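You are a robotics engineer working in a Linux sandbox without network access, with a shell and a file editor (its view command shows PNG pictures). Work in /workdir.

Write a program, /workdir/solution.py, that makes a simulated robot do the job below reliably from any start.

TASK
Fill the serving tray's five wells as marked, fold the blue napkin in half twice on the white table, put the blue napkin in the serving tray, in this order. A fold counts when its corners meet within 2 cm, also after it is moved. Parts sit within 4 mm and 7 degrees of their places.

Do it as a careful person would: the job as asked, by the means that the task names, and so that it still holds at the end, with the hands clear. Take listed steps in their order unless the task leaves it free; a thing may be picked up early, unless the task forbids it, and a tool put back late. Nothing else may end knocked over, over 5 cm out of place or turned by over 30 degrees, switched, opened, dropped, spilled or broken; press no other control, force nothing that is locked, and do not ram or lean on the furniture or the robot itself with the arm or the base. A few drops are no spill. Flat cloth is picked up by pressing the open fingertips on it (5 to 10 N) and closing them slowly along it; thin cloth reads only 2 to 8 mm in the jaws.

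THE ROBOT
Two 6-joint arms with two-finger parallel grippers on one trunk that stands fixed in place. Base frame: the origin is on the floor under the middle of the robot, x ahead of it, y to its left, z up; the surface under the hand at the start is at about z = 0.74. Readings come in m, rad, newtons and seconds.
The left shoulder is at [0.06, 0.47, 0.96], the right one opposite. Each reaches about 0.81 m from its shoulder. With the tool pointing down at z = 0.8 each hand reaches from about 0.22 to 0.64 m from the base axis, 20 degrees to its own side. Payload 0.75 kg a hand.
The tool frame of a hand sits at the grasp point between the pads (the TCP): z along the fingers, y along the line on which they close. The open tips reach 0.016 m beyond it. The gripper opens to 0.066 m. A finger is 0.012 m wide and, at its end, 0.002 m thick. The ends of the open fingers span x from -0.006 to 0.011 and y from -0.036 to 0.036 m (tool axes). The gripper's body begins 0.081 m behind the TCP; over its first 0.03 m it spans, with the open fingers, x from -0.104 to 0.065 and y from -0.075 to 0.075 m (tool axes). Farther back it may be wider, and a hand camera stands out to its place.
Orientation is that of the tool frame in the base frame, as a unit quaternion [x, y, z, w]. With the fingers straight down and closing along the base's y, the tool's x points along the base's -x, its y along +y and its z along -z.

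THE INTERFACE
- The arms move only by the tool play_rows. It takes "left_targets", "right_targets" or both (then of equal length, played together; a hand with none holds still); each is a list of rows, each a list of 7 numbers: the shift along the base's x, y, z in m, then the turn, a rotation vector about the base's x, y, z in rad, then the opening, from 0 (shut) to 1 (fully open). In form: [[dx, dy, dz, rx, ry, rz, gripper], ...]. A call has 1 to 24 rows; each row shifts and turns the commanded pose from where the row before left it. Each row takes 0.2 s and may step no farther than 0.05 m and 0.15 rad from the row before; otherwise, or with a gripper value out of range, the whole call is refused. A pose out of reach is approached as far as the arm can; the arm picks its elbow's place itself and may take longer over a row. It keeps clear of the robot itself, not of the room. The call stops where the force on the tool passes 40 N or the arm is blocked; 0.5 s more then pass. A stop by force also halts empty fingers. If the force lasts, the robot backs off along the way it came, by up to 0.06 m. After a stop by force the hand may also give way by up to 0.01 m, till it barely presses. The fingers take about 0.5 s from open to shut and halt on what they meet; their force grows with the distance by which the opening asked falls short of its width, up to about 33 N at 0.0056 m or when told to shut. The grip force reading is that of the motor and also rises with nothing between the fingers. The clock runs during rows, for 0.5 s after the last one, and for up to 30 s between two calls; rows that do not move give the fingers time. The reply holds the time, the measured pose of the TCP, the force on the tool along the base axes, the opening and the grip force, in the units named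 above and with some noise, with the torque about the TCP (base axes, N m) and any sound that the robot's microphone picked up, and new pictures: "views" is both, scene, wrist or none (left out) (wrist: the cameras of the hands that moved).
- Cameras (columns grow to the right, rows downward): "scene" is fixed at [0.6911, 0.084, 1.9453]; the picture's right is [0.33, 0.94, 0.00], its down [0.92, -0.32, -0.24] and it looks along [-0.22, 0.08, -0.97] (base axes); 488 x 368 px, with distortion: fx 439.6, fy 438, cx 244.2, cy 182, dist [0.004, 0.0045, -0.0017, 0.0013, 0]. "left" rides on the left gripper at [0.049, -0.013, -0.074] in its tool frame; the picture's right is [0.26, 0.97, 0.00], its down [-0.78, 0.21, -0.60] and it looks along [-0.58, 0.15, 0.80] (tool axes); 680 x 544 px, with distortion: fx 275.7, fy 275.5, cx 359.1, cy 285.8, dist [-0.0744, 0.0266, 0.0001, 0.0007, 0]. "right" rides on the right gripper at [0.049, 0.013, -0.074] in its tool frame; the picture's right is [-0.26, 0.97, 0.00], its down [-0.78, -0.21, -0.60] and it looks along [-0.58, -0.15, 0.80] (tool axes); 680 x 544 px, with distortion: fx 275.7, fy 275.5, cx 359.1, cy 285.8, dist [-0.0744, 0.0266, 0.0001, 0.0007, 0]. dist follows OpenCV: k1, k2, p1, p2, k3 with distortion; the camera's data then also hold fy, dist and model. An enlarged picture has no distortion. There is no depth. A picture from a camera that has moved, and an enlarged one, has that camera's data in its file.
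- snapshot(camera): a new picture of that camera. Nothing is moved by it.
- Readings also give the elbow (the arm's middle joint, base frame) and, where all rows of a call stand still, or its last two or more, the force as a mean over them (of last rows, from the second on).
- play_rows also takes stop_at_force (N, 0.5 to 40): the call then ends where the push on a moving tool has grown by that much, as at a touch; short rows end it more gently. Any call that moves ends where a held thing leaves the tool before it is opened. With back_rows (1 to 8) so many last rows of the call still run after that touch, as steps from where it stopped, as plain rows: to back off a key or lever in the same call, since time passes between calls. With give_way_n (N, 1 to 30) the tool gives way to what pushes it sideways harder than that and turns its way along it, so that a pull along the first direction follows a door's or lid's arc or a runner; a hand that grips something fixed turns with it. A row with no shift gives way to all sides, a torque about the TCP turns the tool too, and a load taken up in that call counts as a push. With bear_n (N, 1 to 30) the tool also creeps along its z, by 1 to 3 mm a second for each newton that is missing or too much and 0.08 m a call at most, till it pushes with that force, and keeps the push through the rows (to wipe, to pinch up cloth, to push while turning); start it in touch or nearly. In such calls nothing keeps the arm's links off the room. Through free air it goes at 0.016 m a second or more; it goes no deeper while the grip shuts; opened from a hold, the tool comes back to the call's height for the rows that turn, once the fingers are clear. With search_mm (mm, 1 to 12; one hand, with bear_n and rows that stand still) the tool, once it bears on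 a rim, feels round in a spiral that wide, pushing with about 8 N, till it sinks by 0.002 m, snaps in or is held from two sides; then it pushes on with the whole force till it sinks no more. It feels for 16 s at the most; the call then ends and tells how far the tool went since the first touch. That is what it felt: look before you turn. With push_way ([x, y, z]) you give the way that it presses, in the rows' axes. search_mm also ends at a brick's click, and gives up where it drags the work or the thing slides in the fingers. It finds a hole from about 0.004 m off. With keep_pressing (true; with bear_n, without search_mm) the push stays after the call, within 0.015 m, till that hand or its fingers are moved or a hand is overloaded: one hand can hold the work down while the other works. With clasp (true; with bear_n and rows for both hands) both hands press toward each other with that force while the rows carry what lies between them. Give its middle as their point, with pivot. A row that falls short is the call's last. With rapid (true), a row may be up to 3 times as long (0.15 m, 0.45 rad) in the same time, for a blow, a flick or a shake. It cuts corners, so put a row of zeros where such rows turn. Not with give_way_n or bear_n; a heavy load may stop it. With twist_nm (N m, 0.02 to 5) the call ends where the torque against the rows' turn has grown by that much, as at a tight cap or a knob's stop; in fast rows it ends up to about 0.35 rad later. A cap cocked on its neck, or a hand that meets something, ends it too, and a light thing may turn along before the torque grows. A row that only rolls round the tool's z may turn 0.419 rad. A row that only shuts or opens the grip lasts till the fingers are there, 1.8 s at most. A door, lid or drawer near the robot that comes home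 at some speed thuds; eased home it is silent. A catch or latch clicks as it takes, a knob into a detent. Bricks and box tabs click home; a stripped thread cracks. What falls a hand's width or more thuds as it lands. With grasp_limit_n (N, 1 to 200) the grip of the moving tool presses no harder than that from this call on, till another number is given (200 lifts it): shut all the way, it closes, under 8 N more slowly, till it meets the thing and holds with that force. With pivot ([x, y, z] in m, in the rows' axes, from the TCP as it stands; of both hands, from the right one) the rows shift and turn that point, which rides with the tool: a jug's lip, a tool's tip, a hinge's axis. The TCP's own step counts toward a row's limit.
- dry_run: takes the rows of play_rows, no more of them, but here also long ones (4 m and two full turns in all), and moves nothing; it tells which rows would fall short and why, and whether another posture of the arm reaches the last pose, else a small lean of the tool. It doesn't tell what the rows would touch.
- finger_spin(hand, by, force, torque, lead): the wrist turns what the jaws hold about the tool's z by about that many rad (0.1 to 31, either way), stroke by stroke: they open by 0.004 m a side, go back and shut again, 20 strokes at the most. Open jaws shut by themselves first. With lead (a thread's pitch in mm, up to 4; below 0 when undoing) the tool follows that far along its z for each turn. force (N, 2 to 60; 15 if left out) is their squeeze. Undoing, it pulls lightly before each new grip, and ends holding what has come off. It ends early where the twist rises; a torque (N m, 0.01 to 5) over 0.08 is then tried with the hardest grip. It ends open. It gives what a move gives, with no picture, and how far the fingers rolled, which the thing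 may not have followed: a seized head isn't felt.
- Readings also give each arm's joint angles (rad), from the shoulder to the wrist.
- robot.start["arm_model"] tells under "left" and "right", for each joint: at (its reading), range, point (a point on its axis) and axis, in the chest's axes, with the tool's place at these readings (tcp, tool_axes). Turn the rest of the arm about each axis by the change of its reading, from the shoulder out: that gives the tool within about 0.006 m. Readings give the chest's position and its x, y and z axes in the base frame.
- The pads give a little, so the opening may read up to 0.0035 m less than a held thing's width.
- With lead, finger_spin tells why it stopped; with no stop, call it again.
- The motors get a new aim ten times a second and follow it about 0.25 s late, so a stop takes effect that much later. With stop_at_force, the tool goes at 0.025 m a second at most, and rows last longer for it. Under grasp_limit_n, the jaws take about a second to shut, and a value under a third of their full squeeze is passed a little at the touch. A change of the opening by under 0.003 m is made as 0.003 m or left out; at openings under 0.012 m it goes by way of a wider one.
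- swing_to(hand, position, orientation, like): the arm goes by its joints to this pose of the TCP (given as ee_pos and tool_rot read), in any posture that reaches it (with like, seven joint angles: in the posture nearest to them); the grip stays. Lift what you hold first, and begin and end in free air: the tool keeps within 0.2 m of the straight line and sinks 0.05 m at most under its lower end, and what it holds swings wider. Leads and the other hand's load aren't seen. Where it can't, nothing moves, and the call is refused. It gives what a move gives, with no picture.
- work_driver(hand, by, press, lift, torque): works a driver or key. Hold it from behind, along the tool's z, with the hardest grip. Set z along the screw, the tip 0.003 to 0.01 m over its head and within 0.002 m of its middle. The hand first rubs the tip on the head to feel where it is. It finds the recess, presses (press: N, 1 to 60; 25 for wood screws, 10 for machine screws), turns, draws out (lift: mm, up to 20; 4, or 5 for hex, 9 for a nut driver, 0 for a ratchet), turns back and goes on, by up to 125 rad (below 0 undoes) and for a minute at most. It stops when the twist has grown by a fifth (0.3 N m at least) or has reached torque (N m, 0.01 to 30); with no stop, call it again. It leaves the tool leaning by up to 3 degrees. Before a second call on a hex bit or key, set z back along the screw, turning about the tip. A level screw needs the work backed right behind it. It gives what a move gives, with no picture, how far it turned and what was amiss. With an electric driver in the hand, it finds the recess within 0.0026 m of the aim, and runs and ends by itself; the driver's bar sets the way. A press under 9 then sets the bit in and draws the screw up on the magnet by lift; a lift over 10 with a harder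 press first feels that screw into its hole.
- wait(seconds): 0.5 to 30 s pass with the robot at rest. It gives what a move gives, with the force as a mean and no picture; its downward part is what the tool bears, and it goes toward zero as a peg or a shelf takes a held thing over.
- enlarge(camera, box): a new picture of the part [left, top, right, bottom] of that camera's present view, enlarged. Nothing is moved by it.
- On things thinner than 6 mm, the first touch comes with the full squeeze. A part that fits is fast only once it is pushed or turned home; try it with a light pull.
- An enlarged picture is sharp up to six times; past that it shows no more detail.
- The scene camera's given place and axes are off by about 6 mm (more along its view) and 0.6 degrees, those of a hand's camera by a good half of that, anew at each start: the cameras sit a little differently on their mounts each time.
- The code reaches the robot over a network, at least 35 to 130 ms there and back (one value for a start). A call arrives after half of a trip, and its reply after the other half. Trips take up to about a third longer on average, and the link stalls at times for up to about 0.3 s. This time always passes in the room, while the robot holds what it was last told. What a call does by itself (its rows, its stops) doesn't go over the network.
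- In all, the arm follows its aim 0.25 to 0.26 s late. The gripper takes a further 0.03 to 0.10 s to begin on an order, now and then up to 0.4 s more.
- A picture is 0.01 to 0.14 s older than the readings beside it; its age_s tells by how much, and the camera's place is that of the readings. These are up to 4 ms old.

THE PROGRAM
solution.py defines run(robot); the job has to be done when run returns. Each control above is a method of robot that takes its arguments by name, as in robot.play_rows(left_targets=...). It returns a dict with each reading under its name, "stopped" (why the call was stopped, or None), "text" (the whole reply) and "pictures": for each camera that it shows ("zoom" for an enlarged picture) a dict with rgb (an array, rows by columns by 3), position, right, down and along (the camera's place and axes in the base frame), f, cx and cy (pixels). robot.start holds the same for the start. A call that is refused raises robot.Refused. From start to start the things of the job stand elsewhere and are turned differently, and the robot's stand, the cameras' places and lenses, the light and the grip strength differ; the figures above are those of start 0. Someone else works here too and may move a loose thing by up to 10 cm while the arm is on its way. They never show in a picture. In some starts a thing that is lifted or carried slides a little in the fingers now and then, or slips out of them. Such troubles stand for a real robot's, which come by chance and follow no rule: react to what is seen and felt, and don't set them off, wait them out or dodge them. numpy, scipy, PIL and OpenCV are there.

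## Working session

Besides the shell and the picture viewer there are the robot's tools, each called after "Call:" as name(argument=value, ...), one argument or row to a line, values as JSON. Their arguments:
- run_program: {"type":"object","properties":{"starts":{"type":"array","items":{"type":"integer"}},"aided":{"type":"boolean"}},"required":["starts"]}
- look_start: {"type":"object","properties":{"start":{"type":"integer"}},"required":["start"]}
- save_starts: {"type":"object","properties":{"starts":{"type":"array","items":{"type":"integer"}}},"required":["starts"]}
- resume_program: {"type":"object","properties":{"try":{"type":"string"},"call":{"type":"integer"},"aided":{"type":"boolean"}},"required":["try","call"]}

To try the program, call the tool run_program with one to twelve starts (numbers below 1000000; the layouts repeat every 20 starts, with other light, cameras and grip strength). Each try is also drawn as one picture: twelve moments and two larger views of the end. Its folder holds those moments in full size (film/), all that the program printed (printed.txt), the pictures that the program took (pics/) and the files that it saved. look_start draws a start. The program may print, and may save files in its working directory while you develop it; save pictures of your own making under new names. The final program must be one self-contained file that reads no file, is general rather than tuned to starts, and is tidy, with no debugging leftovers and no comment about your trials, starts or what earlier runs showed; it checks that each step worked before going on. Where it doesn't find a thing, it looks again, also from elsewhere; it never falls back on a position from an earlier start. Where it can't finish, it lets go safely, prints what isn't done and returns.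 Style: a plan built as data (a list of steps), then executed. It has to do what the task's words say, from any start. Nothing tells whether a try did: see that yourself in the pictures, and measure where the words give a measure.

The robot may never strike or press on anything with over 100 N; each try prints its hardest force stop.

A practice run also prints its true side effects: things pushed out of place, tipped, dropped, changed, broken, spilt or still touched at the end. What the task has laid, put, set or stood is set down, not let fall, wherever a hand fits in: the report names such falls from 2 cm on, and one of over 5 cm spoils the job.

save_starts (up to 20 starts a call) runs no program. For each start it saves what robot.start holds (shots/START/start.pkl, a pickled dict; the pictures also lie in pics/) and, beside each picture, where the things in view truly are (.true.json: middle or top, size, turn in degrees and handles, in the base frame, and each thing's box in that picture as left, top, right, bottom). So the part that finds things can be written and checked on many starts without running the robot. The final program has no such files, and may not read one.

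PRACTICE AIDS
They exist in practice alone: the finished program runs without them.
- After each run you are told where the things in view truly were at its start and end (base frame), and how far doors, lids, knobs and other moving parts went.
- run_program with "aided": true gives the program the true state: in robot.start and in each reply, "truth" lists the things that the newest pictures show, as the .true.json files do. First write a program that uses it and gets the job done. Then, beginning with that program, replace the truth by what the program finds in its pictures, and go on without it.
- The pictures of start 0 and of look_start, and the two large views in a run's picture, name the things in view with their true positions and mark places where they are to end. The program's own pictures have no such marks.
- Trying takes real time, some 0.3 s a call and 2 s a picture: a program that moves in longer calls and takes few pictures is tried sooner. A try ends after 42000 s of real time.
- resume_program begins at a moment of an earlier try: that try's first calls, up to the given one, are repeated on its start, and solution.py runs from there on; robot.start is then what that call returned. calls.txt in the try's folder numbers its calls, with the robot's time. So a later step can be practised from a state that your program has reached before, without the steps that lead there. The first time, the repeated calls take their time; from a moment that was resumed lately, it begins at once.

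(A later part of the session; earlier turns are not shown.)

```bash
cd /workdir && cat src/c_cloth_see.py; cat dev/base.py
```

```text
# ---------------------------------------------------------------- seeing the napkin

CLOTH_Z = TABLE_Z + 0.0015
CHECK_LOOK = (0.85, 0.52, 0.17, 0.25)
CHECK_PITCH, STRIPE, CHECKS = 0.0603, 0.0133, 6
HALF_SIDE = CHECKS * CHECK_PITCH / 2
WORK_AREA = ((0.16, -0.42), (0.86, 0.62))


class Map:
    """A picture redrawn as seen from straight above, on a level plane; rows run along x and columns along y."""

    def __init__(self, view, low, high, height, cell=0.001):
        self.low, self.cell, self.height = np.array(low[:2], float), cell, height
        axes = [np.arange(a, b, cell) for a, b in zip(low[:2], high[:2])]
        self.points = grid(*axes, [height]).reshape(len(axes[0]), len(axes[1]), 3)
        pixels = view.project(self.points)
        self.seen = view.sees(pixels, 0)
        self.rgb = view.colour(pixels, 0.5) * self.seen[..., None]
        bright = self.rgb[self.seen] if self.seen.any() else np.ones((1, 3))
        self.white = np.median(bright[bright.min(1) >= np.percentile(bright.min(1), 85)], 0)
        self.shade = self.rgb / np.maximum(self.white, 1)

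    def place(self, columns_rows):
        cells = np.asarray(columns_rows, float).reshape(-1, 2)[:, ::-1]
        return np.c_[self.low + cells * self.cell, np.full(len(cells), self.height)]

    def cells(self, points):
        return ((np.asarray(points)[..., :2] - self.low) / self.cell)[..., ::-1]

    def blueness(self):
        red, _, blue = np.moveaxis(self.shade, -1, 0)
        return (blue - red) / (blue + red + 0.1)


def check_edges(plan):
    """The outlines of the napkin's dark squares."""
    dark = plan.blueness() > 0.27
    red = cv2.GaussianBlur(plan.shade[..., 0], (0, 0), 0.8)
    slope = np.stack(np.gradient(cv2.GaussianBlur(red, (0, 0), 1.2))[::-1], -1)
    edges = Edges()
    for outline in cv2.findContours(dark.astype(np.uint8), cv2.RETR_LIST, cv2.CHAIN_APPROX_NONE)[0]:
        if cv2.contourArea(outline) * plan.cell ** 2 < 4e-4:
            continue
        cells = outline[::8, 0].astype(np.float32)
        outward = unit(sample(slope, cells))
        offsets = np.arange(-4, 4.1, 0.25)
        rise = np.maximum(np.gradient(sample(red, cells[:, None] + outward[:, None] * offsets[:, None]), axis=1), 0)
        weights = np.maximum(rise - 0.5 * rise.max(1, keepdims=True), 0) + 1e-9
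        cells = cells + outward * ((weights * offsets).sum(1) / weights.sum(1))[:, None]
        across = np.c_[outward[:, ::-1], np.zeros(len(cells))]
        edges += Edges(plan.place(cells), np.cross(UP, across), [CHECK_LOOK] * len(cells))[rise.sum(1) > 0.2]
    return edges


def flat(point, yaw):
    """A frame on the table."""
    return pose([point[0], point[1], TABLE_Z], turn(UP * yaw))


def rigid_fit(points, places):
    """The level shift and turn that take the points closest to the places."""
    a, b = points - points.mean(0), places - places.mean(0)
    rotation = turn(UP * np.arctan2(np.cross(a, b)[:, 2].sum(), (a * b)[:, :2].sum()))
    return pose(places.mean(0) - rotation @ points.mean(0), rotation)


class Cloth:
    """What a picture shows of the napkin: its outline, the middles of its whole dark squares, and their edges."""

    def __init__(self, view, height=CLOTH_Z, area=WORK_AREA):
        self.plan = plan = Map(view, *area, height)
        self.blue = blue = cv2.GaussianBlur(plan.blueness(), (0, 0), 1.0) * (plan.shade[..., 2] > 0.3)
        cloth = cv2.morphologyEx((blue > 0.045).astype(np.uint8), cv2.MORPH_CLOSE, np.ones((5, 5)))
        labels, count = ndimage.label(cv2.morphologyEx(cloth, cv2.MORPH_OPEN, np.ones((3, 3))))
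        darks = ndimage.sum(blue > 0.27, labels, np.arange(count + 1))
        if darks[1:].max(initial=0) * plan.cell ** 2 < 0.003:
            raise Trouble("the napkin is not in sight")
        mask = ndimage.binary_fill_holes(labels == 1 + darks[1:].argmax())
        self.outline = plan.place(cv2.findContours(mask.astype(np.uint8), cv2.RETR_EXTERNAL, cv2.CHAIN_APPROX_NONE)[0][0])
        self.share = mask.sum() * plan.cell ** 2 / (2 * HALF_SIDE) ** 2
        self.edges = check_edges(plan)
        red = cv2.GaussianBlur(plan.shade[..., 0], (0, 0), 0.8)
        dark = mask & (red < (np.median(red[mask & (blue > 0.27)]) + np.median(red[mask & (blue < 0.2)])) / 2)
        dark = cv2.morphologyEx(dark.astype(np.uint8), cv2.MORPH_OPEN, np.ones((7, 7)))
        _, _, stats, middles = cv2.connectedComponentsWithStats(dark)
        sizes = stats[:, cv2.CC_STAT_AREA] * (plan.cell / (CHECK_PITCH - STRIPE)) ** 2
        self.squares = plan.place(middles[(sizes > 0.8) & (sizes < 1.25)])

    def box(self):
        """The frame of the smallest rectangle round the outline, turned by 45 degrees at most, and its sides."""
        corners = cv2.boxPoints(cv2.minAreaRect(self.outline[:, :2].astype(np.float32)))
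        frame = flat(corners.mean(0), wrap(4 * heading(corners[1] - corners[0])) / 4)
        return frame, np.ptp(apply(inverse(frame), self.outline), axis=0)[:2]

    def blueness_at(self, points):
        return sample(self.blue, self.plan.cells(points))


class Weave:
    """The napkin's own shape, taken while it lies open: where its threads run, in a frame at its middle."""

    def __init__(self, cloth):
        frame, _ = cloth.box()
        if len(cloth.squares) < 30:
            raise Trouble("the napkin is not seen lying open")
        local = apply(inverse(frame), cloth.squares)[:, :2]
        index = np.round((local - (local.min(0) + local.max(0)) / 2) / CHECK_PITCH - 0.5) + 0.5
        self.threads = np.c_[index * CHECK_PITCH, np.zeros(len(index))]
        for axis, way in enumerate(np.eye(3)[:2]):
            beyond = [cloth.squares[index[:, axis] * side > 2] + side * CHECK_PITCH / 2 * frame[:3, axis] for side in (-1, 1)]
            low, high = (np.median(cloth.blueness_at(points)) for points in beyond)
            self.threads += np.sign(low - high) * STRIPE / 2 * way
        self.frame = rigid_fit(self.threads, cloth.squares)
        self.squares = apply(inverse(self.frame), cloth.squares)
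        nearness = self.nearness(self.threads)
        self.weights = np.linalg.solve(nearness + 0.01 * np.eye(len(nearness)), self.squares - self.threads)

    def nearness(self, threads):
        distances = np.linalg.norm(np.reshape(threads, (-1, 1, 3)) - self.threads, axis=2)
        return np.exp(-0.5 * (distances / 0.08) ** 2)

    def at(self, along, across):
        """Where the point that far from the middle, counted along the threads, lies in the napkin's frame."""
        threads = np.stack(np.broadcast_arrays(along, across, 0.0), -1)
        return threads + (self.nearness(threads) @ self.weights).reshape(threads.shape)

    def top_layer(self, cloth, guess, uppermost):
        """The napkin's frame as it lies for the part that is uppermost (a test on thread places), from a guess."""
        own = self.squares[uppermost(self.threads)]
        for reach in (0.029, 0.015, 0.006):
            distances = np.linalg.norm(apply(guess, own)[:, None] - cloth.squares, axis=2)
            matched = distances.min(1, initial=1) < reach
            if matched.sum() < max(2, len(own) / 2):
                raise Trouble("the napkin's top layer does not lie flat")
            guess = rigid_fit(own[matched], cloth.squares[distances.argmin(1)[matched]])
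        return guess


PARK = {"left": pose([0.24, 0.56, 1.0], pointing_down(0.0)), "right": pose([0.24, -0.50, 1.0], pointing_down(0.0))}
DOWN = [0, 0, -1]
def table_points(low=(0.24, -0.34), high=(0.72, 0.24)):
    return grid([low[0], high[0]], [low[1], high[1]], [TABLE_Z])
def park(body, arms, yaw=0.0):
    body.move({a: [a.leaning(raised(a.tool @ pose([0, 0, -0.03]), max(0, 0.90 - a.tool[2, 3])), spare=0.015), pose(PARK[a.name][:3, 3], pointing_down(yaw * (1 if a.name == "right" else -1)))] for a in arms}, step=0.049)
def look(body, tag, height=CLOTH_Z, points=None):
    c = Cloth(body.scene_view(table_points() if points is None else points), height); nap(tag)
    f, sides = c.box(); note("seen", 1e3 * f[:2, 3], np.degrees(heading(f[:3, 0])).round(1), 1e3 * sides, round(c.share, 3), len(c.squares)); return c
class Grip:
    def __init__(s, tool, opening, inward=None, sweep=0.0, tilt=(0, 0), hover=0.012):
        s.tool, s.opening, s.inward, s.sweep, s.tilt, s.hover = tool, opening, np.zeros(3) if inward is None else inward, sweep, np.radians(tilt), hover
    def at(s, share):
        """pose when the fingers have come this share of their way"""
        angle = s.tilt[0] + share * (s.tilt[1] - s.tilt[0])
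        return nudged(s.tool, np.r_[s.inward * s.sweep * share * s.opening / 2, angle * np.cross(s.inward, UP)], apply(s.tool, TIP))
def pinch(body, cloth, grips, force, tilt=0.9, via=None, lift=0.04, rows=11):
    body.move({a: (via or {}).get(a, []) + [a.leaning(raised(g.at(0), 0.08), g.tool[:3, 1], 0.004)] for a, g in grips.items()}, {a: g.opening for a, g in grips.items()}, rest=1, views="wrist")
    for a in grips: a.take_bearings(body.hand_view(a), lambda eye: cloth.edges)
    goals = {}
    for a, g in grips.items():
        t = g.at(0); out = level(a.bearing(t[:3, 3]))
        goals[a] = nudged(t, np.r_[UP * g.hover - (0.0015 + 0.00045 * force) * out, np.radians(tilt) * np.cross(UP, out)], apply(t, TIP))
    body.settle(goals, within=(0.0015, 0.006), tries=3)
    body.grip({a: g.opening for a, g in grips.items()}, rows=10, bear_n=force, push_way=DOWN, views="wrist")
    for a, g in grips.items():
        t = g.at(0); e = gap(t, a.tool); note("pressed", a.name, 1e3 * e[:3], np.degrees(e[3:]))
    ways, widths = {}, {}
    for a, g in grips.items():
        widths[a] = list(np.linspace(g.opening, 0.013, rows + 1)[1:]) + [0.0] * 4
        ways[a] = [nudged(a.aim, gap(g.at(0), g.at(1 - w / g.opening))) @ pose([0.001 * ((i + 1) % 2), 0, 0]) for i, w in enumerate(widths[a])]
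    body.play(ways, widths, bear_n=force, push_way=DOWN, views="wrist")
    for a, g in grips.items():
        e = gap(g.at(1), a.tool); note("closed", a.name, 1e3 * e[:3], np.degrees(e[3:]), "WIDTH", round(a.width * 1e3, 1))
    nap("closed")
    body.move({a: raised(a.tool, lift) for a in grips}, step=0.02, rest=1, views="wrist")
    for a in grips: a.aim = a.reading
    return all(a.width > 0.0012 for a in grips)
def carry(body, spots, origin, end, length, roll, extra=0.03, over=0.0, ratio=1.18, release=0.02, taut=0.0, hook=None, rolling=False, ridge=0.022):
    rel = {a: inverse(origin) @ t for a, t in spots.items()}
    rel = {a: pose(t[:3, 3] + [0, np.sign(t[1, 3]) * taut / 2, 0], t) for a, t in rel.items()}
    def at(frame): return {a: a.leaning(frame @ rel[a], frame[:3, 1] if rolling else None, spare=0.012) for a in spots}
    def go(frames, step, **k):
        poses = [at(f) for f in frames]; body.move({a: [p[a] for p in poses] for a in spots}, step=step, **k)
    def back(d, h, r=0.0): return end @ pose([-d, 0, h], turn([0, r, 0]))
    run = ratio * length + extra; high = length + 0.02 + over
    top = raised(pose(origin[:3, 3] + [-0.02, 0, 0], origin), high); start = back(run, high, roll / 2)
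    go([between(origin, top, 0.5), top] + [between(top, start, k / 4) for k in range(1, 5)], 0.025, rest=2, views="both"); nap("hanging")
    if hook: hook()
    down = [back(run, length + 0.02, roll / 2)] * (over > 0)
    go(down + [back((run + extra) / 2, length / 2 + 0.017, roll * 0.75), back(extra, 0.014, roll), back(0, 0.004, roll)], 0.018, rest=1)
    for a in spots: a.aim = a.reading
    go([back(0, 0.012, roll)], 0.02, rest=1, views="both"); nap("laid")
    for a in spots: a.aim = a.reading
    body.grip({a: release for a in spots})
    go([back(-ridge, 0.018, roll / 2), back(-ridge - 0.008, 0.05), back(-0.02, 0.1)], 0.015, views="wrist")
def run(robot):
    try: trial(robot)
    except Trouble as t: say("TROUBLE", t)
    except Exception:
        import traceback; say("CRASH", traceback.format_exc())
        if LOG is None: raise
def corners(): return np.array(TRUTH["blue napkin"]["own_corners"]) * 1e3
def worst(tag):
    if not TRUTH: return 0
    c = corners(); w = np.linalg.norm(c[:, None] - c, axis=2).max(); say("WORST", tag, round(w), (c - c.mean(0)).round().astype(int)[:, :2].tolist()); return w
def fold1(body, end, opening=0.047, taut=0.0, yaw1=0.0, away=False, extra=0.03, twist=0.0, bias=0.0, left_opening=0.047, left_shift=0.0):
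    L, R = body.left, body.right
    park(body, (L, R), 0.8); c = look(body, "start"); w = Weave(c); map_truth(c)
    pts = {a: apply(w.frame, w.at(bias + side * twist + left_shift * (side > 0), side * (HALF_SIDE - 0.018))) for a, side in ((L, 1), (R, -1))}
    across = heading(pts[R] - pts[L]); spots = {}
    for a, yaw in ((L, across), (R, across + np.pi)):
        t = tip_at(pts[a], pointing_down(yaw)); spots[a] = a.leaning(t, t[:3, 1], 0.012)
    if not pinch(body, c, {a: Grip(t, left_opening if a is L else opening) for a, t in spots.items()}, 4): raise Trouble("FAILED pinch 1")
    carry(body, spots, flat((pts[L] + pts[R]) / 2, across - np.pi / 2 + np.pi * away), flat(np.add(end, (L.shift + R.shift)[:2] / 2), np.pi + yaw1 + np.pi * away), 0.181 - opening / 2, np.radians(15), taut=taut, extra=extra)
    return w

SEEN = [np.eye(3)[:2]]
def corner_of(outline, frame, signs, reach=0.035):
    local = apply(inverse(frame), outline)[:, :2] * signs
    near = local[np.linalg.norm(local - local[local.sum(1).argmax()], axis=1) < reach]
    return apply(frame, np.r_[near.max(0) * signs, 0])
def map_truth(c):
    if not TRUTH: return
    f = c.box()[0]; seen = np.array([corner_of(c.outline, f, np.array(s), 0.01)[:2] for s in ((-1, 1), (-1, -1), (1, -1), (1, 1))])
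    SEEN[0] = cv2.estimateAffinePartial2D(corners()[:, :2] / 1e3, seen, method=cv2.LMEDS)[0]
    note("truth map residual", 1e3 * (seen_corners()[:, :2] - seen).ravel())
def seen_corners():
    c = corners() / 1e3; return np.c_[np.c_[c[:, :2], np.ones(4)] @ SEEN[0].T, c[:, 2]]
HAND_BOXES = np.array([[[-0.026, -0.076, -0.098], [0.026, 0.076, -0.068]], [[-0.106, -0.023, -0.135], [-0.03, 0.023, -0.092]], [[0.02, -0.03, -0.088], [0.066, 0.03, -0.062]],
                       [[-0.03, -0.03, -0.23], [0.03, 0.03, -0.098]], [[-0.027, -0.06, -0.068], [0.027, 0.06, -0.04]]])
HAND_POINTS = np.concatenate([grid(*np.linspace(low, high, 5).T) for low, high in HAND_BOXES])
def clearance(one, other):
    p = apply(inverse(one) @ other, HAND_POINTS)[:, None]
    return np.linalg.norm(np.maximum(np.maximum(HAND_BOXES[:, 0] - p, p - HAND_BOXES[:, 1]), 0), axis=2).min()
def keep(name, view):
    pickle.dump({k: (v.astype(np.uint8) if k == "rgb" else v) for k, v in view.__dict__.items() if k != "_blurred"}, open(f"{name}.pkl", "wb"))
def caught(grip_arm, which):
    tip = apply(grip_arm.tool, TIP); c = seen_corners()[which]
    note("corners from the tip", (1e3 * (c - tip)).round().astype(int).tolist(), "width", round(1e3 * grip_arm.width, 1))
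    return bool((c[:, 2] > tip[2] - 0.028).all() and (np.linalg.norm(c - tip, axis=1) < 0.05).all())
def approach(body, nears, goals):
    """comes to the goals without turning back, making up for the lag seen on the way"""
    body.move(nears, step=0.02, rest=1)
    ways = {}
    for a, goal in goals.items():
        lag = gap(a.reading, a.aim); note("lag", a.name, 1e3 * lag[:3], np.degrees(lag[3:]))
        ways[a] = straight(a.aim, nudged(a.reading_for(goal), lag), 0.012); ways[a] += ways[a][-1:]
    body.play(ways, views="wrist")
    for a, goal in goals.items(): e = gap(goal, a.tool); note("arrived", a.name, 1e3 * e[:3], np.degrees(e[3:]))
```

```bash
cd /workdir && cat dev/scoop.py dev/ear2.py dev/optb.py dev/e13.py
```

```text
def dustpan(arm, tip, way, lean, opening):
    """rear fingertip at tip; the fingers lean so that they point along the heading way"""
    ahead = level(way); tilt = turn(np.cross(ahead, UP) * lean)
    return tip_at(tip + tilt @ ahead * opening / 2, tilt @ pointing_down(way - np.pi / 2))
def rear_tip(arm, tool=None, width=None):
    tool = arm.tool if tool is None else tool
    return apply(tool, TIP + [0, -(arm.width if width is None else width) / 2, 0])
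def border(outline, point, outward, width=0.008):
    """the outline's outermost place on the line through point along outward"""
    offsets = outline - point; near = abs(offsets @ np.cross(UP, outward)) < width; reach = offsets[near] @ outward
    return point + outward * np.median(reach[reach > reach.max() - 0.006])
def end_frame(outline, along, length=0.11):
    """frame at the far corner of the end that along points to: y along, x across"""
    for _ in range(2):
        part = outline[outline @ along > (outline @ along).max() - length]
        box = cv2.boxPoints(cv2.minAreaRect(part[:, :2].astype(np.float32))); along = level(heading(along) + wrap(4 * (heading(box[1] - box[0]) - heading(along))) / 4)
    return along
def state(tag, arm, goal, axes):
    say("AT", tag, "tip off", 1e3 * axes @ (rear_tip(arm) - goal), "corners", (1e3 * (seen_corners() - rear_tip(arm) * [1, 1, 0] - UP * TABLE_Z) @ axes.T).round().astype(int).tolist(), "top", TRUTH["blue napkin"]["top_z"], "w", round(1e3 * arm.width, 1))
def glide(body, arm, tools, step, opening=None, force=None):
    coarse = [arm.aim] + body.route(arm, tools, step); angles = np.array([arm.angles_for(t) for t in coarse]); way = []
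    for a, b, change in zip(coarse, coarse[1:], abs(np.diff(angles, axis=0)).max(1)):
        count = int(min(5, change // 0.22 + 1)); way += [between(a, b, (i + 1) / count) for i in range(count)]
    way += way[-1:]
    if force: way[-1] = way[-1] @ pose([0.001, 0, 0])
    body.play({arm: way}, None if opening is None else {arm: opening}, views="wrist", **(dict(bear_n=force, push_way=DOWN) if force else {}))
class Hold:
    """a flat grip on the napkin's end: spot is the cloth's point at the fingertips, as it lay"""
    def __init__(s, arm, spot, across, inward, angle):
        s.arm, s.spot, s.across, s.inward = arm, spot, across, inward
        s.flat = dustpan(arm, spot, heading(across) + arm.hand * angle, np.pi / 2, 0)
    def at(s, point, flip, inward=None):
        """the tool with its tips at the point and the held edge turned up by flip"""
        yaw = 0 if inward is None else heading(inward) - heading(s.inward)
        return tip_at(point, turn(UP * yaw) @ turn(np.cross(UP, s.inward) * np.radians(flip)) @ s.flat[:3, :3])
def scoop(body, arm, c, v, via):
    frame, sides = c.box(); across, inward = frame[:3, 0], frame[:3, 1] * arm.hand; axes = np.array([across, inward, UP]); lean, w = np.radians(v["lean"]), v["opening"]
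    middle = frame[:3, 3]; nose = border(c.outline, middle, -across); side = border(c.outline, nose + 0.02 * across, -inward)
    nose = border(c.outline, side + inward * v["entry"], -across)
    far = (c.outline[(c.outline - side) @ inward < 0.05] - nose) @ across; width = far.max(); note("nose", 1e3 * nose, "side", 1e3 * side, "width", 1e3 * width)
    def way(angle): return heading(across) + arm.hand * np.radians(angle)
    first = way(v["first"]); ahead = level(way(v["first"] / 2)); start = nose - 0.014 * ahead
    body.move({arm: via}, {arm: w}); body.swing(arm, arm.reading_for(dustpan(arm, nose + 0.03 * across + UP * 0.11, way(v["first"] + 14 * (arm.hand < 0)), lean, w), -1), -1)
    body.move({arm: dustpan(arm, nose + 0.02 * across + UP * 0.07, way(v["first"] + 8 * (arm.hand < 0)), lean, w)}, rest=1, views="wrist")
    arm.take_bearings(body.hand_view(arm), lambda eye: c.edges)
    for h, back in ((0.028, 0.008), (0.010, 0.0)):
        glide(body, arm, [dustpan(arm, start - back * ahead + UP * h, first, lean, w)], 0.02); state("hover", arm, start, axes); arm.aim = arm.reading
    body.grip({arm: w}, rows=7, bear_n=v["force"], push_way=DOWN, views="wrist"); state("down", arm, start, axes)
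    floor = rear_tip(arm)[2]
    def low(p, lift=0.0): return p * [1, 1, 0] + UP * (floor + lift)
    under = nose + v["under"] * ahead
    glide(body, arm, [dustpan(arm, low(under, v["dip"]), first, lean, w)], v["step"]); state("in", arm, under, axes)
    def along(a): return border(c.outline, nose + a * across, -inward, 0.012) + inward * (v["depth"] + v["hidden"] * a / 0.18)
    turned = way(v["plough"])
    glide(body, arm, [dustpan(arm, low(under + s * (along(0.045) - under), v["dip"] + s * v["rise"]), first + s * (turned - first), lean, w) for s in np.linspace(0, 1, 11)[1:]], 0.01); state("turned", arm, along(0.045), axes)
    stops = np.linspace(0.045, width - v["from"], 5)[1:]
    glide(body, arm, [dustpan(arm, low(along(a), v["dip"] + v["rise"]), turned, lean, w) for a in stops], v["slide"]); state("slid", arm, along(stops[-1]), axes)
    grip = v["grip"]
    while grip > v["plough"] and arm.span(dustpan(arm, low(along(stops[-1]), 0.008), way(grip), np.radians(47), 0)) > LONGEST_SPAN - 0.006: grip -= 5
    if grip != v["plough"]:
        note("grip", grip); glide(body, arm, [dustpan(arm, low(along(stops[-1]), v["dip"] + v["rise"]), turned + s * (way(grip) - turned), lean, w) for s in np.linspace(0, 1, 1 + abs(grip - v["plough"]) // 4)[1:]], 0.01); turned = way(grip)
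        state("round", arm, along(stops[-1]), axes)
    arm.aim = arm.reading
    spot = rear_tip(arm); widths = list(np.linspace(w, 0.013, 5)[1:]) + [0.0] * 3; shares = [0.3, 0.55, 0.8, 1, 1, 1, 1]
    tools = [dustpan(arm, spot + UP * max(0.002, floor + 0.009 - spot[2]) * s, turned, lean + s * (np.radians(47) - lean), x) for s, x in zip(shares, widths)]
    body.play({arm: [arm.reading_for(t) @ pose([0.001 * (i % 2), 0, 0]) for i, t in enumerate(tools)]}, {arm: widths}, views="wrist"); state("shut", arm, spot, axes)
    return Hold(arm, rear_tip(arm) * [1, 1, 0] + UP * TABLE_Z, across, inward, np.radians(grip))
def lift(body, hold, which):
    arm = hold.arm; bearing = arm.bearing(hold.spot); now = heading(arm.tool[:3, 2])
    slack, lean, back = (0.3, 52, 0.0) if arm.hand > 0 else (0.05, 63, 0.012)
    glide(body, arm, [dustpan(arm, hold.spot + UP * 0.048 - back * level(bearing), bearing + np.clip(wrap(now - bearing), -slack, slack), np.radians(lean), 0)], 0.02); good = held(arm, which)
    up = arm.leaning(dustpan(arm, hold.spot + UP * 0.10 - 0.01 * hold.inward - back * level(bearing), bearing, np.radians(20), 0), spare=0.015)
    if not body.bend(arm, up, 1, views="wrist"): raise Trouble("wrist not back")
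    return good and held(arm, which)
def let_go(body, arm, outward, opening=0.046):
    widths = [0.014, 0.025, 0.036, opening]
    body.play({arm: [nudged(arm.aim, np.r_[outward * (x / 2 + 0.003), 0, 0, 0]) for x in widths]}, {arm: widths}, views="wrist"); nap("opened")
    body.move({arm: [arm.leaning(raised(arm.tool, h), spare=0.004) for h in (0.03, 0.08)]}, step=0.02, views="wrist")
def spread(tag, along):
    c = seen_corners() * 1e3; w = np.linalg.norm(c[:, None] - c, axis=2).max(); axes = np.array([along, np.cross(along, UP), UP])
    say("SPREAD", tag, round(w), ((c - c.mean(0) * [1, 1, 0] - [0, 0, 740]) @ axes.T).round().astype(int).tolist()); return w
def held(arm, which):
    c = seen_corners()[which]; say("HELD", (1e3 * (apply(inverse(arm.tool), c) - TIP)).round().astype(int).tolist(), "w", round(1e3 * arm.width, 1))
    return arm.width > 0.0008 and (np.linalg.norm(c - rear_tip(arm), axis=1) < 0.11).all() and (c[:, 2] > TABLE_Z + 0.01).all()
def fold2(body, v):
    R = body.right
    for attempt in range(2):
        park(body, (body.left, R) if attempt == 0 else (R,), 0.0); c = look(body, "fold1", TABLE_Z + 0.0035, table_points((0.26, -0.32), (0.6, 0.18))); before = seen_corners(); strip = c; spread("fold1", c.box()[0][:3, 1])
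        hold = scoop(body, R, c, v, [pose([0.38, -0.26, 0.92], pointing_down(-0.8))]); spot, across, along = hold.spot, hold.across, hold.inward
        offset = before[[1, 2]].mean(0) - spot; e, d = offset @ across, -offset @ along; note("corner across, depth", 1e3 * e, 1e3 * d)
        def at(s, h, flip): return R.leaning(hold.at(spot + along * s + UP * h, flip, along), spare=0.018)
        if lift(body, hold, [1, 2]): break
        body.move({R: [at(-0.03, 0.06, 80), at(-0.05, 0.012, 70)]}, step=0.02); let_go(body, R, -along); v = {**v, **v["retry"]}
    else: raise Trouble("no flat grip")
    body.move({R: [at(-0.02, 0.16, 75), at(-0.03, 0.205, 80)]}, step=0.025, rest=1, views="wrist"); held(R, [1, 2])
    body.move({R: [at(0.03, 0.185, 85), at(0.07, 0.155, 90)]}, step=0.025, rest=1, views="both")
    c = look(body, "drawn", TABLE_Z + 0.0035, table_points((0.26, -0.32), (0.6, 0.18))); along = end_frame(c.outline, along); across = np.cross(along, UP); note("heading", np.degrees(heading(along)))
    def goal(): return (seen_corners()[[0, 3]].mean(0) - (e + v["aside"]) * across - (d + v["extra"]) * along) * [1, 1, 0] + UP * TABLE_Z
    spot = goal(); note("goal", 1e3 * spot)
    body.move({R: [at(-0.075, 0.12, 90), at(-0.03, 0.065, (90 + v["last"]) / 2), at(-0.012, 0.035, v["last"])]}, step=0.018, rest=1, views="both"); spread("low", along); R.aim = R.reading; spot = goal()
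    body.move({R: at(0, 0.009, v["last"])}, step=0.01, rest=2, views="both"); R.aim = R.reading; state("laid", R, spot, np.array([across, along, UP])); spread("laid", along)
    let_go(body, R, along); park(body, (R,), 0.0)
    c = look(body, "fold2", TABLE_Z + 0.012, table_points((0.26, -0.32), (0.6, 0.1))); spread("fold2", along); return strip, c
def transport(body, c, v):
    L = body.left
    for attempt in range(2):
        hold = scoop(body, L, c, v, [pose([0.38, 0.08, 0.94], pointing_down(-2.4))]); spot, inward = hold.spot, hold.inward; spread("shut", -inward)
        def at(s, h, flip, side=0.0): return L.leaning(hold.at(spot + (inward + side * np.cross(UP, inward)) * s + UP * h, flip, inward), spare=0.008)
        if lift(body, hold, [0, 1, 2, 3]): break
        body.move({L: [at(-0.02, 0.06, 80), at(-0.04, 0.012, 70)]}, step=0.02); let_go(body, L, -inward); park(body, (L,), 0.0); v = {**v, **v["retry"]}
        c = look(body, "again", TABLE_Z + 0.006, table_points((0.26, -0.32), (0.6, 0.1))); spread("again", -inward)
    else: raise Trouble("no flat grip on four")
    body.move({L: [at(0.0, 0.2, 80), at(0.0, 0.27, 90)]}, step=0.03, rest=1, views="both"); held(L, [0, 1, 2, 3])
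    spot, inward = np.array([0.345, 0.09, TABLE_Z]) + L.shift * [1, 1, 0], level(np.radians(-25)); k = -v["skew"]
    body.move({L: at(0.19, 0.26, 90, k)}, step=0.03, rest=1, views="both"); body.scene_view(table_points((0.3, -0.2), (0.6, 0.2)))
    body.move({L: [at(0.18, 0.2, 90, k), at(0.1, 0.1, 80, k), at(0.025, 0.024, 70, k), at(0, 0.012, 70)]}, step=0.018, rest=1, views="both"); L.aim = L.reading; spread("laid", -inward)
    let_go(body, L, -inward); park(body, (L,), 0.0)
    look(body, "moved", TABLE_Z + 0.006, table_points((0.26, -0.2), (0.6, 0.2))); spread("moved", -inward)
def find_ear(opened, weave, stack):
    """The frame of the turned-back corner: at its tip, x along its folded edge toward the closed corner; and how well it matches."""
    own = grid(np.arange(0.006, 0.13, 0.004), np.arange(0.004, 0.1, 0.004))
    own = own[own[:, 1] < 0.095 - 0.7 * own[:, 0]]
    pattern = opened.blueness_at(apply(weave.frame, weave.at(own[:, 1] + 0.003, HALF_SIDE - own[:, 0])))
    pattern = unit(pattern - pattern.mean())
    frame, sides = stack.box()
    root = apply(frame, [-sides[0] / 2, sides[1] / 2 - 0.008, 0])
    options = grid(np.radians(np.arange(30, 88, 1.0)), np.arange(0.156, 0.205, 0.003), np.radians(np.arange(-16, 16.1, 2)))
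    ways = heading(-frame[:3, 1]) + options[:, 0]
    tips = root[:2] + options[:, 1:2] * np.c_[np.cos(ways), np.sin(ways)]
    back = -np.c_[np.cos(ways + options[:, 2]), np.sin(ways + options[:, 2])]
    points = tips[:, None] + own[:, :1] * back[:, None] + own[:, 1:] * (back[:, ::-1] * [-1, 1])[:, None]
    seen = np.concatenate([stack.blueness_at(part) for part in np.array_split(points, 8)])
    scores = unit(seen - seen.mean(1, keepdims=True)) @ pattern
    best = scores.argmax(); note("ear", np.degrees(options[best, [0, 2]]), 1e3 * options[best, 1], round(scores[best], 2), round(scores[np.linalg.norm(tips - tips[best], axis=1) > 0.025].max(), 2))
    return flat(tips[best], heading(back[best])), root, scores[best]

def fix_ear(body, opened, weave, stack, v):
    L = body.left; frame, sides = stack.box(); across, along = frame[:3, 0], -frame[:3, 1]
    ear, root, score = find_ear(opened, weave, stack); inward = ear[:3, 1]; w = v["ear_opening"]; yaw = heading(-ear[:3, 0])
    if score < 0.6: raise Trouble("no ear seen")
    nose = apply(ear, [v["ear_from"], 0, 0]); first = nose + inward * (w / 2 - v["ear_out"]); last = nose + inward * v["ear_end"]
    def tool(point, yaw):
        t = tip_at(point, pointing_down(yaw)); return L.leaning(t, t[:3, 1], 0.012)
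    body.move({L: [pose([0.40, 0.25, 0.96], pointing_down(-0.3)), tool(first + UP * 0.09, yaw)]}, {L: w}, rest=1, views="wrist")
    L.take_bearings(body.hand_view(L), lambda eye: stack.edges); force = v["ear_force"]; axes = np.array([-ear[:3, 0], inward, UP])
    for attempt in range(2):
        approach(body, {L: [tool(first + UP * 0.055, yaw), tool(first + UP * 0.038, yaw)]}, {L: tool(first + UP * 0.018, yaw)}); L.aim = L.reading
        body.grip({L: w}, rows=7, bear_n=force, push_way=DOWN, views="wrist"); note("ear touched", 1e3 * axes @ (apply(L.tool, TIP) - first))
        widths = list(np.linspace(w, 0.013, 7)[1:]) + [0.0] * 3
        body.play({L: [nudged(L.aim, np.r_[(last - first + UP * v["ear_up"]) * (1 - x / w), 0, 0, 0]) @ pose([0.001 * (i % 2), 0, 0]) for i, x in enumerate(widths)]}, {L: widths}, views="wrist", **(dict(bear_n=force, push_way=DOWN) if v["ear_bear"] or attempt else {}))
        note("ear shut", 1e3 * axes @ (apply(L.tool, TIP) - last), round(1e3 * L.width, 1)); spread("ear shut", along); L.aim = L.reading
        body.move({L: tool(last + UP * 0.04 + 0.004 * inward, yaw)}, step=0.015, rest=1, views="both"); note("ear up", round(1e3 * L.width, 1)); spread("ear up", along)
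        if L.width > 0.001: break
        body.grip({L: w}); force += 1
    else: raise Trouble("ear not caught")
    near = border(stack.outline, root + 0.15 * along + 0.03 * across, -across); side = border(stack.outline, near + 0.02 * across, along)
    goal = side - (v["ear_from"] + 0.002) * along + (v["ear_in"] - 0.02) * across; apex = root + 0.008 * across + 0.004 * along
    ends = [(heading(p - apex), np.linalg.norm(p - apex)) for p in (last, goal)]; note("ear arc", np.degrees([e[0] for e in ends]), 1e3 * np.array([e[1] for e in ends]))
    def arc(s, h):
        angle, radius = np.array(ends[0]) + s * np.subtract(ends[1], ends[0])
        return tool(apex + level(angle) * np.sqrt(radius ** 2 - (h - 0.02) ** 2) + UP * h, yaw + s * (heading(along) - yaw))
    H = v["ear_high"]
    body.move({L: [arc(0.15, 0.6 * H + 0.02), arc(0.33, H), arc(0.5, H)]}, step=0.02, views="both")
    body.move({L: [arc(0.67, 0.95 * H), arc(0.85, 0.5 * H + 0.018), arc(0.96, 0.026), arc(1, 0.02)]}, step=0.015, rest=1, views="both"); L.aim = L.reading
    note("ear laid", 1e3 * (apply(L.tool, TIP) - goal) @ np.array([along, across, UP]).T); spread("ear laid", along)
    let_go(body, L, -across, 0.036); park(body, (L,), 0.0)
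    c = look(body, "square", TABLE_Z + 0.008, table_points((0.24, -0.14), (0.6, 0.22))); spread("square", along); return c
def pan(tip, way, lean, opening):
    return dustpan(None, tip, way, np.radians(lean), opening)

def first_fold(body, v):
    """hangs the napkin by the middles of its side edges and lays it down doubled; the left hand ends with its lower finger under it"""
    L, R = body.left, body.right
    park(body, (L, R), 0.8); c = look(body, "start"); w = Weave(c); map_truth(c)
    pts = {L: apply(w.frame, w.at(0, HALF_SIDE - v["inset"])), R: apply(w.frame, w.at(0, 0.018 - HALF_SIDE))}
    across = heading(pts[R] - pts[L]); spots = {}
    for a, yaw in ((L, across), (R, across + np.pi)):
        t = tip_at(pts[a], pointing_down(yaw, np.radians(v["beta"]) * (a is L))); spots[a] = a.leaning(t, t[:3, 1], 0.012)
    if not pinch(body, c, {a: Grip(t, 0.047) for a, t in spots.items()}, 4): raise Trouble("FAILED pinch 1")
    origin = flat((pts[L] + pts[R]) / 2, across - np.pi / 2); half = np.linalg.norm(pts[L] - pts[R]) / 2
    end = flat(np.add((v["x"], v["y"] - half), (L.shift + R.shift)[:2] / 2), np.pi)
    length, roll, extra = 0.1575, np.radians(15), 0.03
    rel = {a: inverse(origin) @ t for a, t in spots.items()}
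    def at(frame): return {a: a.leaning(frame @ rel[a], None, spare=0.012) for a in spots}
    def back(d, h, r=0.0): return end @ pose([-d, 0, h], turn([0, r, 0]))
    run = 1.18 * length + extra; high = length + 0.02
    top = raised(pose(origin[:3, 3] + [-0.02, 0, 0], origin), high); start = back(run, high, roll / 2)
    poses = [at(f) for f in [between(origin, top, 0.5), top] + [between(top, start, k / 4) for k in range(1, 5)]]
    body.move({a: [p[a] for p in poses] for a in spots}, step=0.025, rest=2); nap("hanging")
    frames = [start]
    for f in (back((run + extra) / 2, length / 2 + 0.017, roll * 0.75), back(extra, 0.014, roll), back(0, 0.004, roll)): frames += straight(frames[-1], f, 0.018)
    first = np.radians(v["first"]); frames = frames[1:]; tips = np.array([apply(at(f)[L], TIP) for f in frames]); cross = v["cross"]
    last = L.reading_for(pan(tips[-1], first, 44, 0), -1); wrist = L.angles_for(last, -1)[3:]
    errors = apply(L.aim, TIP) - apply(at(start)[L], TIP), apply(last, TIP) - tips[-1]
    tips = tips + np.linspace(*errors, len(tips)); rights = [R.reading_for(at(f)[R]) for f in frames]
    note("wrist", np.degrees(L.angles), "->", np.degrees(wrist))
    here = [apply(L.aim, TIP)] * (10 - cross)
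    way = L.wrist_way(L.angles_for(L.aim), [wrist[0], 0.2, wrist[2]], here + list(tips[:cross]))
    body.play({L: way + way[-1:], R: [R.aim] * len(here) + rights[:cross]}, views="wrist"); note("wrist", np.degrees(L.angles))
    tip = apply(way[-1], TIP); angles = L.angles_for(way[-1], 1)
    over = L.wrist_way(angles, [wrist[0], -0.2, wrist[2]], [tip] * 2)[-1]
    body.swing(L, over, -1); note("wrist", np.degrees(L.angles), 1e3 * (apply(L.reading, TIP) - tip)); nap("swung")
    way = L.wrist_way(L.angles_for(over, -1), wrist, tips[cross:])
    body.play({L: way + way[-1:], R: rights[cross:]}, views="both"); note("wrist", np.degrees(L.angles)); nap("laid")
    if L.angles[4] > 0: raise Trouble("wrist did not bend over")
    R.aim = R.reading; L.aim = L.reading
    def release():
        body.move({R: at(back(0, 0.012, roll))[R]}, step=0.02, rest=1); R.aim = R.reading; body.grip({R: 0.02})
        body.move({R: [at(f)[R] for f in (back(-0.022, 0.018, roll / 2), back(-0.03, 0.05), back(-0.02, 0.1))] + [pose([0.30, -0.40, 0.98], pointing_down(0.8))]}, step=0.025)
    if v["pin"] != "hold": release()
    return c, w, release

def slide(body, v, release):
    L, R = body.left, body.right; w, lean, first = v["opening"], v["lean"], np.radians(v["first"])
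    c = look(body, "fold1", TABLE_Z + 0.0035, table_points((0.26, -0.36), (0.6, 0.14))); frame, sides = c.box(); across, inward = frame[:3, 0], -frame[:3, 1]; axes = np.array([across, inward, UP]); spread("fold1", inward)
    start = rear_tip(L); state("laid", L, start, axes)
    side = border(c.outline, frame[:3, 3] + 0.045 * across, -inward, 0.02); far = ((c.outline[(c.outline - side) @ inward < 0.05] - side) @ across).max()
    goal = side + (far - v["from"]) * across + v["depth"] * inward; note("side", 1e3 * side, "goal from start", 1e3 * axes @ (goal - start))
    if v["pin"] == "press":
        spot = side + 0.19 * inward + 0.0 * across; t = tip_at(spot, pointing_down(np.pi / 2 + heading(across))); t = R.leaning(t, t[:3, 1], 0.012)
        body.move({R: [R.leaning(raised(t, 0.08)), raised(t, 0.016)]}, {R: 0.05}); R.aim = R.reading
        body.grip({R: 0.05}, rows=8, bear_n=3, push_way=DOWN, keep_pressing=True)
    ahead = level(first); low = start * [1, 1, 0] + UP * (TABLE_Z + 0.006) + v["advance"] * ahead
    widths = np.linspace(0.0, w, 6)[1:]
    tools = [pan(start + (low - start) * x / w, first, 44 + (lean - 44) * (x / w) ** 2, x) for x in widths]
    body.play({L: [L.reading_for(t) for t in tools + tools[-1:]]}, {L: [0.0] + list(np.maximum(widths, 0.013))}, views="wrist"); state("open", L, low, axes); L.aim = L.reading
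    body.grip({L: w}, rows=6, bear_n=2, push_way=DOWN, views="wrist"); state("down", L, low, axes)
    here = rear_tip(L); floor = here[2]; plough = heading(across) - np.radians(v["plough"])
    def low(p): return p * [1, 1, 0] + UP * (floor + v["rise"])
    turned = here + 0.3 * (goal - here) + 0.7 * inward * ((goal - here) @ inward) * 0.5
    glide(body, L, [pan(low(here + s * (turned - here)), first + s * (plough - first), lean, w) for s in np.linspace(0, 1, 6)[1:]], v["slide"]); state("turned", L, turned, axes)
    glide(body, L, [pan(low(turned + s * (goal - turned)), plough, lean, w) for s in (0.5, 1)], v["slide"]); state("slid", L, goal, axes)
    if v["grip"] != v["plough"]:
        more = np.radians(v["plough"] - v["grip"])
        glide(body, L, [pan(low(goal), plough + s * more, lean, w) for s in np.linspace(0, 1, 1 + abs(v["grip"] - v["plough"]) // 4)[1:]], 0.01); plough += more; state("round", L, goal, axes)
    L.aim = L.reading
    spot = rear_tip(L); widths = list(np.linspace(w, 0.013, 5)[1:]) + [0.0] * 3; shares = [0.3, 0.55, 0.8, 1, 1, 1, 1]
    tools = [pan(spot + UP * max(0.002, floor + 0.009 - spot[2]) * s, plough, lean + s * (47 - lean), x) for s, x in zip(shares, widths)]
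    body.play({L: [L.reading_for(t) @ pose([0.001 * (i % 2), 0, 0]) for i, t in enumerate(tools)]}, {L: widths}, views="wrist"); state("shut", L, spot, axes)
    if v["pin"] == "hold": release()
    if v["pin"] == "press": body.move({R: [R.leaning(raised(R.tool, 0.09)), pose([0.30, -0.40, 0.98], pointing_down(0.8))]})
    return c, Hold(L, rear_tip(L) * [1, 1, 0] + UP * TABLE_Z, across, inward, np.radians(v["grip"]))

def flip(body, hold, v):
    L = body.left; spot, across, along = hold.spot, hold.across, hold.inward; before = seen_corners(); spread("shut", along)
    offset = before[[0, 3]].mean(0) - spot; e, d = offset @ across, -offset @ along; note("corner across, depth", 1e3 * e, 1e3 * d)
    def at(s, h, flip): return L.leaning(hold.at(spot + along * s + UP * h, flip, along), spare=0.012)
    if not lift(body, hold, [0, 3]): raise Trouble("no flat grip")
    first = spot; spot = np.array([v["flip_x"], v["flip_y"], TABLE_Z]) + L.shift * [1, 1, 0]; mid = (first + spot) / 2
    body.move({L: [L.leaning(hold.at(mid + UP * 0.16, 75, along), spare=0.012), at(0, 0.205, 80)]}, step=0.025, rest=1, views="wrist"); held(L, [0, 3])
    body.move({L: [at(0.06, 0.185, 85), at(0.10, 0.155, 90)]}, step=0.025, rest=1, views="both")
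    c = look(body, "drawn", TABLE_Z + 0.0035, table_points((0.24, -0.16), (0.6, 0.22))); along = end_frame(c.outline, along); across = np.cross(UP, along); note("heading", np.degrees(heading(along)))
    def goal(): return (seen_corners()[[1, 2]].mean(0) - (e + v["aside"]) * across - (d + v["extra"]) * along) * [1, 1, 0] + UP * TABLE_Z
    spot = goal(); note("goal", 1e3 * spot)
    body.move({L: [at(-0.075, 0.12, 90), at(-0.03, 0.065, 90), at(-0.012, 0.035, 90)]}, step=0.018, rest=1, views="both"); spread("low", along); L.aim = L.reading; spot = goal()
    body.move({L: at(0, 0.009, 90)}, step=0.01, rest=2, views="both"); L.aim = L.reading; state("laid", L, spot, np.array([across, along, UP])); spread("laid", along); note("lean", np.degrees(np.arccos(-L.tool[2, 2])))
    widths = [0.014, 0.025, 0.036, 0.046]; outward = unit(L.tool[:3, 1] * np.sign(L.tool[:3, 1] @ along) * [1, 1, 0])
    tools = [L.leaning(nudged(L.tool, np.r_[outward * (x / 2 * v["follow"] + 0.003), 0, 0, 0]), spare=0.008) for x in widths]
    body.play({L: [L.reading_for(raised(t, x / 2 * abs(t[2, 1]))) for t, x in zip(tools, widths)]}, {L: widths}, views="wrist"); nap("opened")
    body.move({L: [L.leaning(raised(L.tool, h), spare=0.008) for h in (0.03, 0.08)]}, step=0.02, views="wrist"); park(body, (L,), 0.0)
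    c = look(body, "fold2", TABLE_Z + 0.012, table_points((0.24, -0.14), (0.6, 0.22))); spread("fold2", along); return c
STARTS = [1, 2, 3, 5, 7, 8, 9, 10, 11, 12, 15, 19]
def trial(robot):
    s = start_number(); body = Body(Spy(robot)); k = STARTS.index(s)
    v = {"inset": (0.024, 0.030)[k % 2], "beta": (0, 15)[k % 4 == 3], "x": 0.364, "y": 0.045, "first": -42, "cross": (0, 6)[k // 3 % 2], "pin": ("none", "hold", "none")[k % 3],
         "opening": 0.055, "lean": 57, "from": 0.045, "depth": (0.021, 0.025)[k % 2], "advance": (0.004, 0.004, 0.012)[k % 3], "plough": 50, "grip": (62, 74)[k // 6], "rise": (0.001, 0.005)[k // 2 % 2], "slide": 0.008,
         "flip_x": 0.47, "flip_y": 0.148, "aside": 0.003, "extra": -0.009, "follow": 1.0,
         "ear_opening": 0.040, "ear_from": 0.024, "ear_force": 1.5, "ear_bear": k % 2, "ear_up": 0.0, **({"ear_out": 0.008, "ear_end": -0.004}, {"ear_out": 0.012, "ear_end": 0.008})[k // 2 % 2], "ear_high": 0.065, "ear_in": 0.012}
    say("VARIANT", v)
    opened, weave, release = first_fold(body, v)
    strip, hold = slide(body, v, release)
    c = flip(body, hold, v)
    fix_ear(body, opened, weave, c, v)
```

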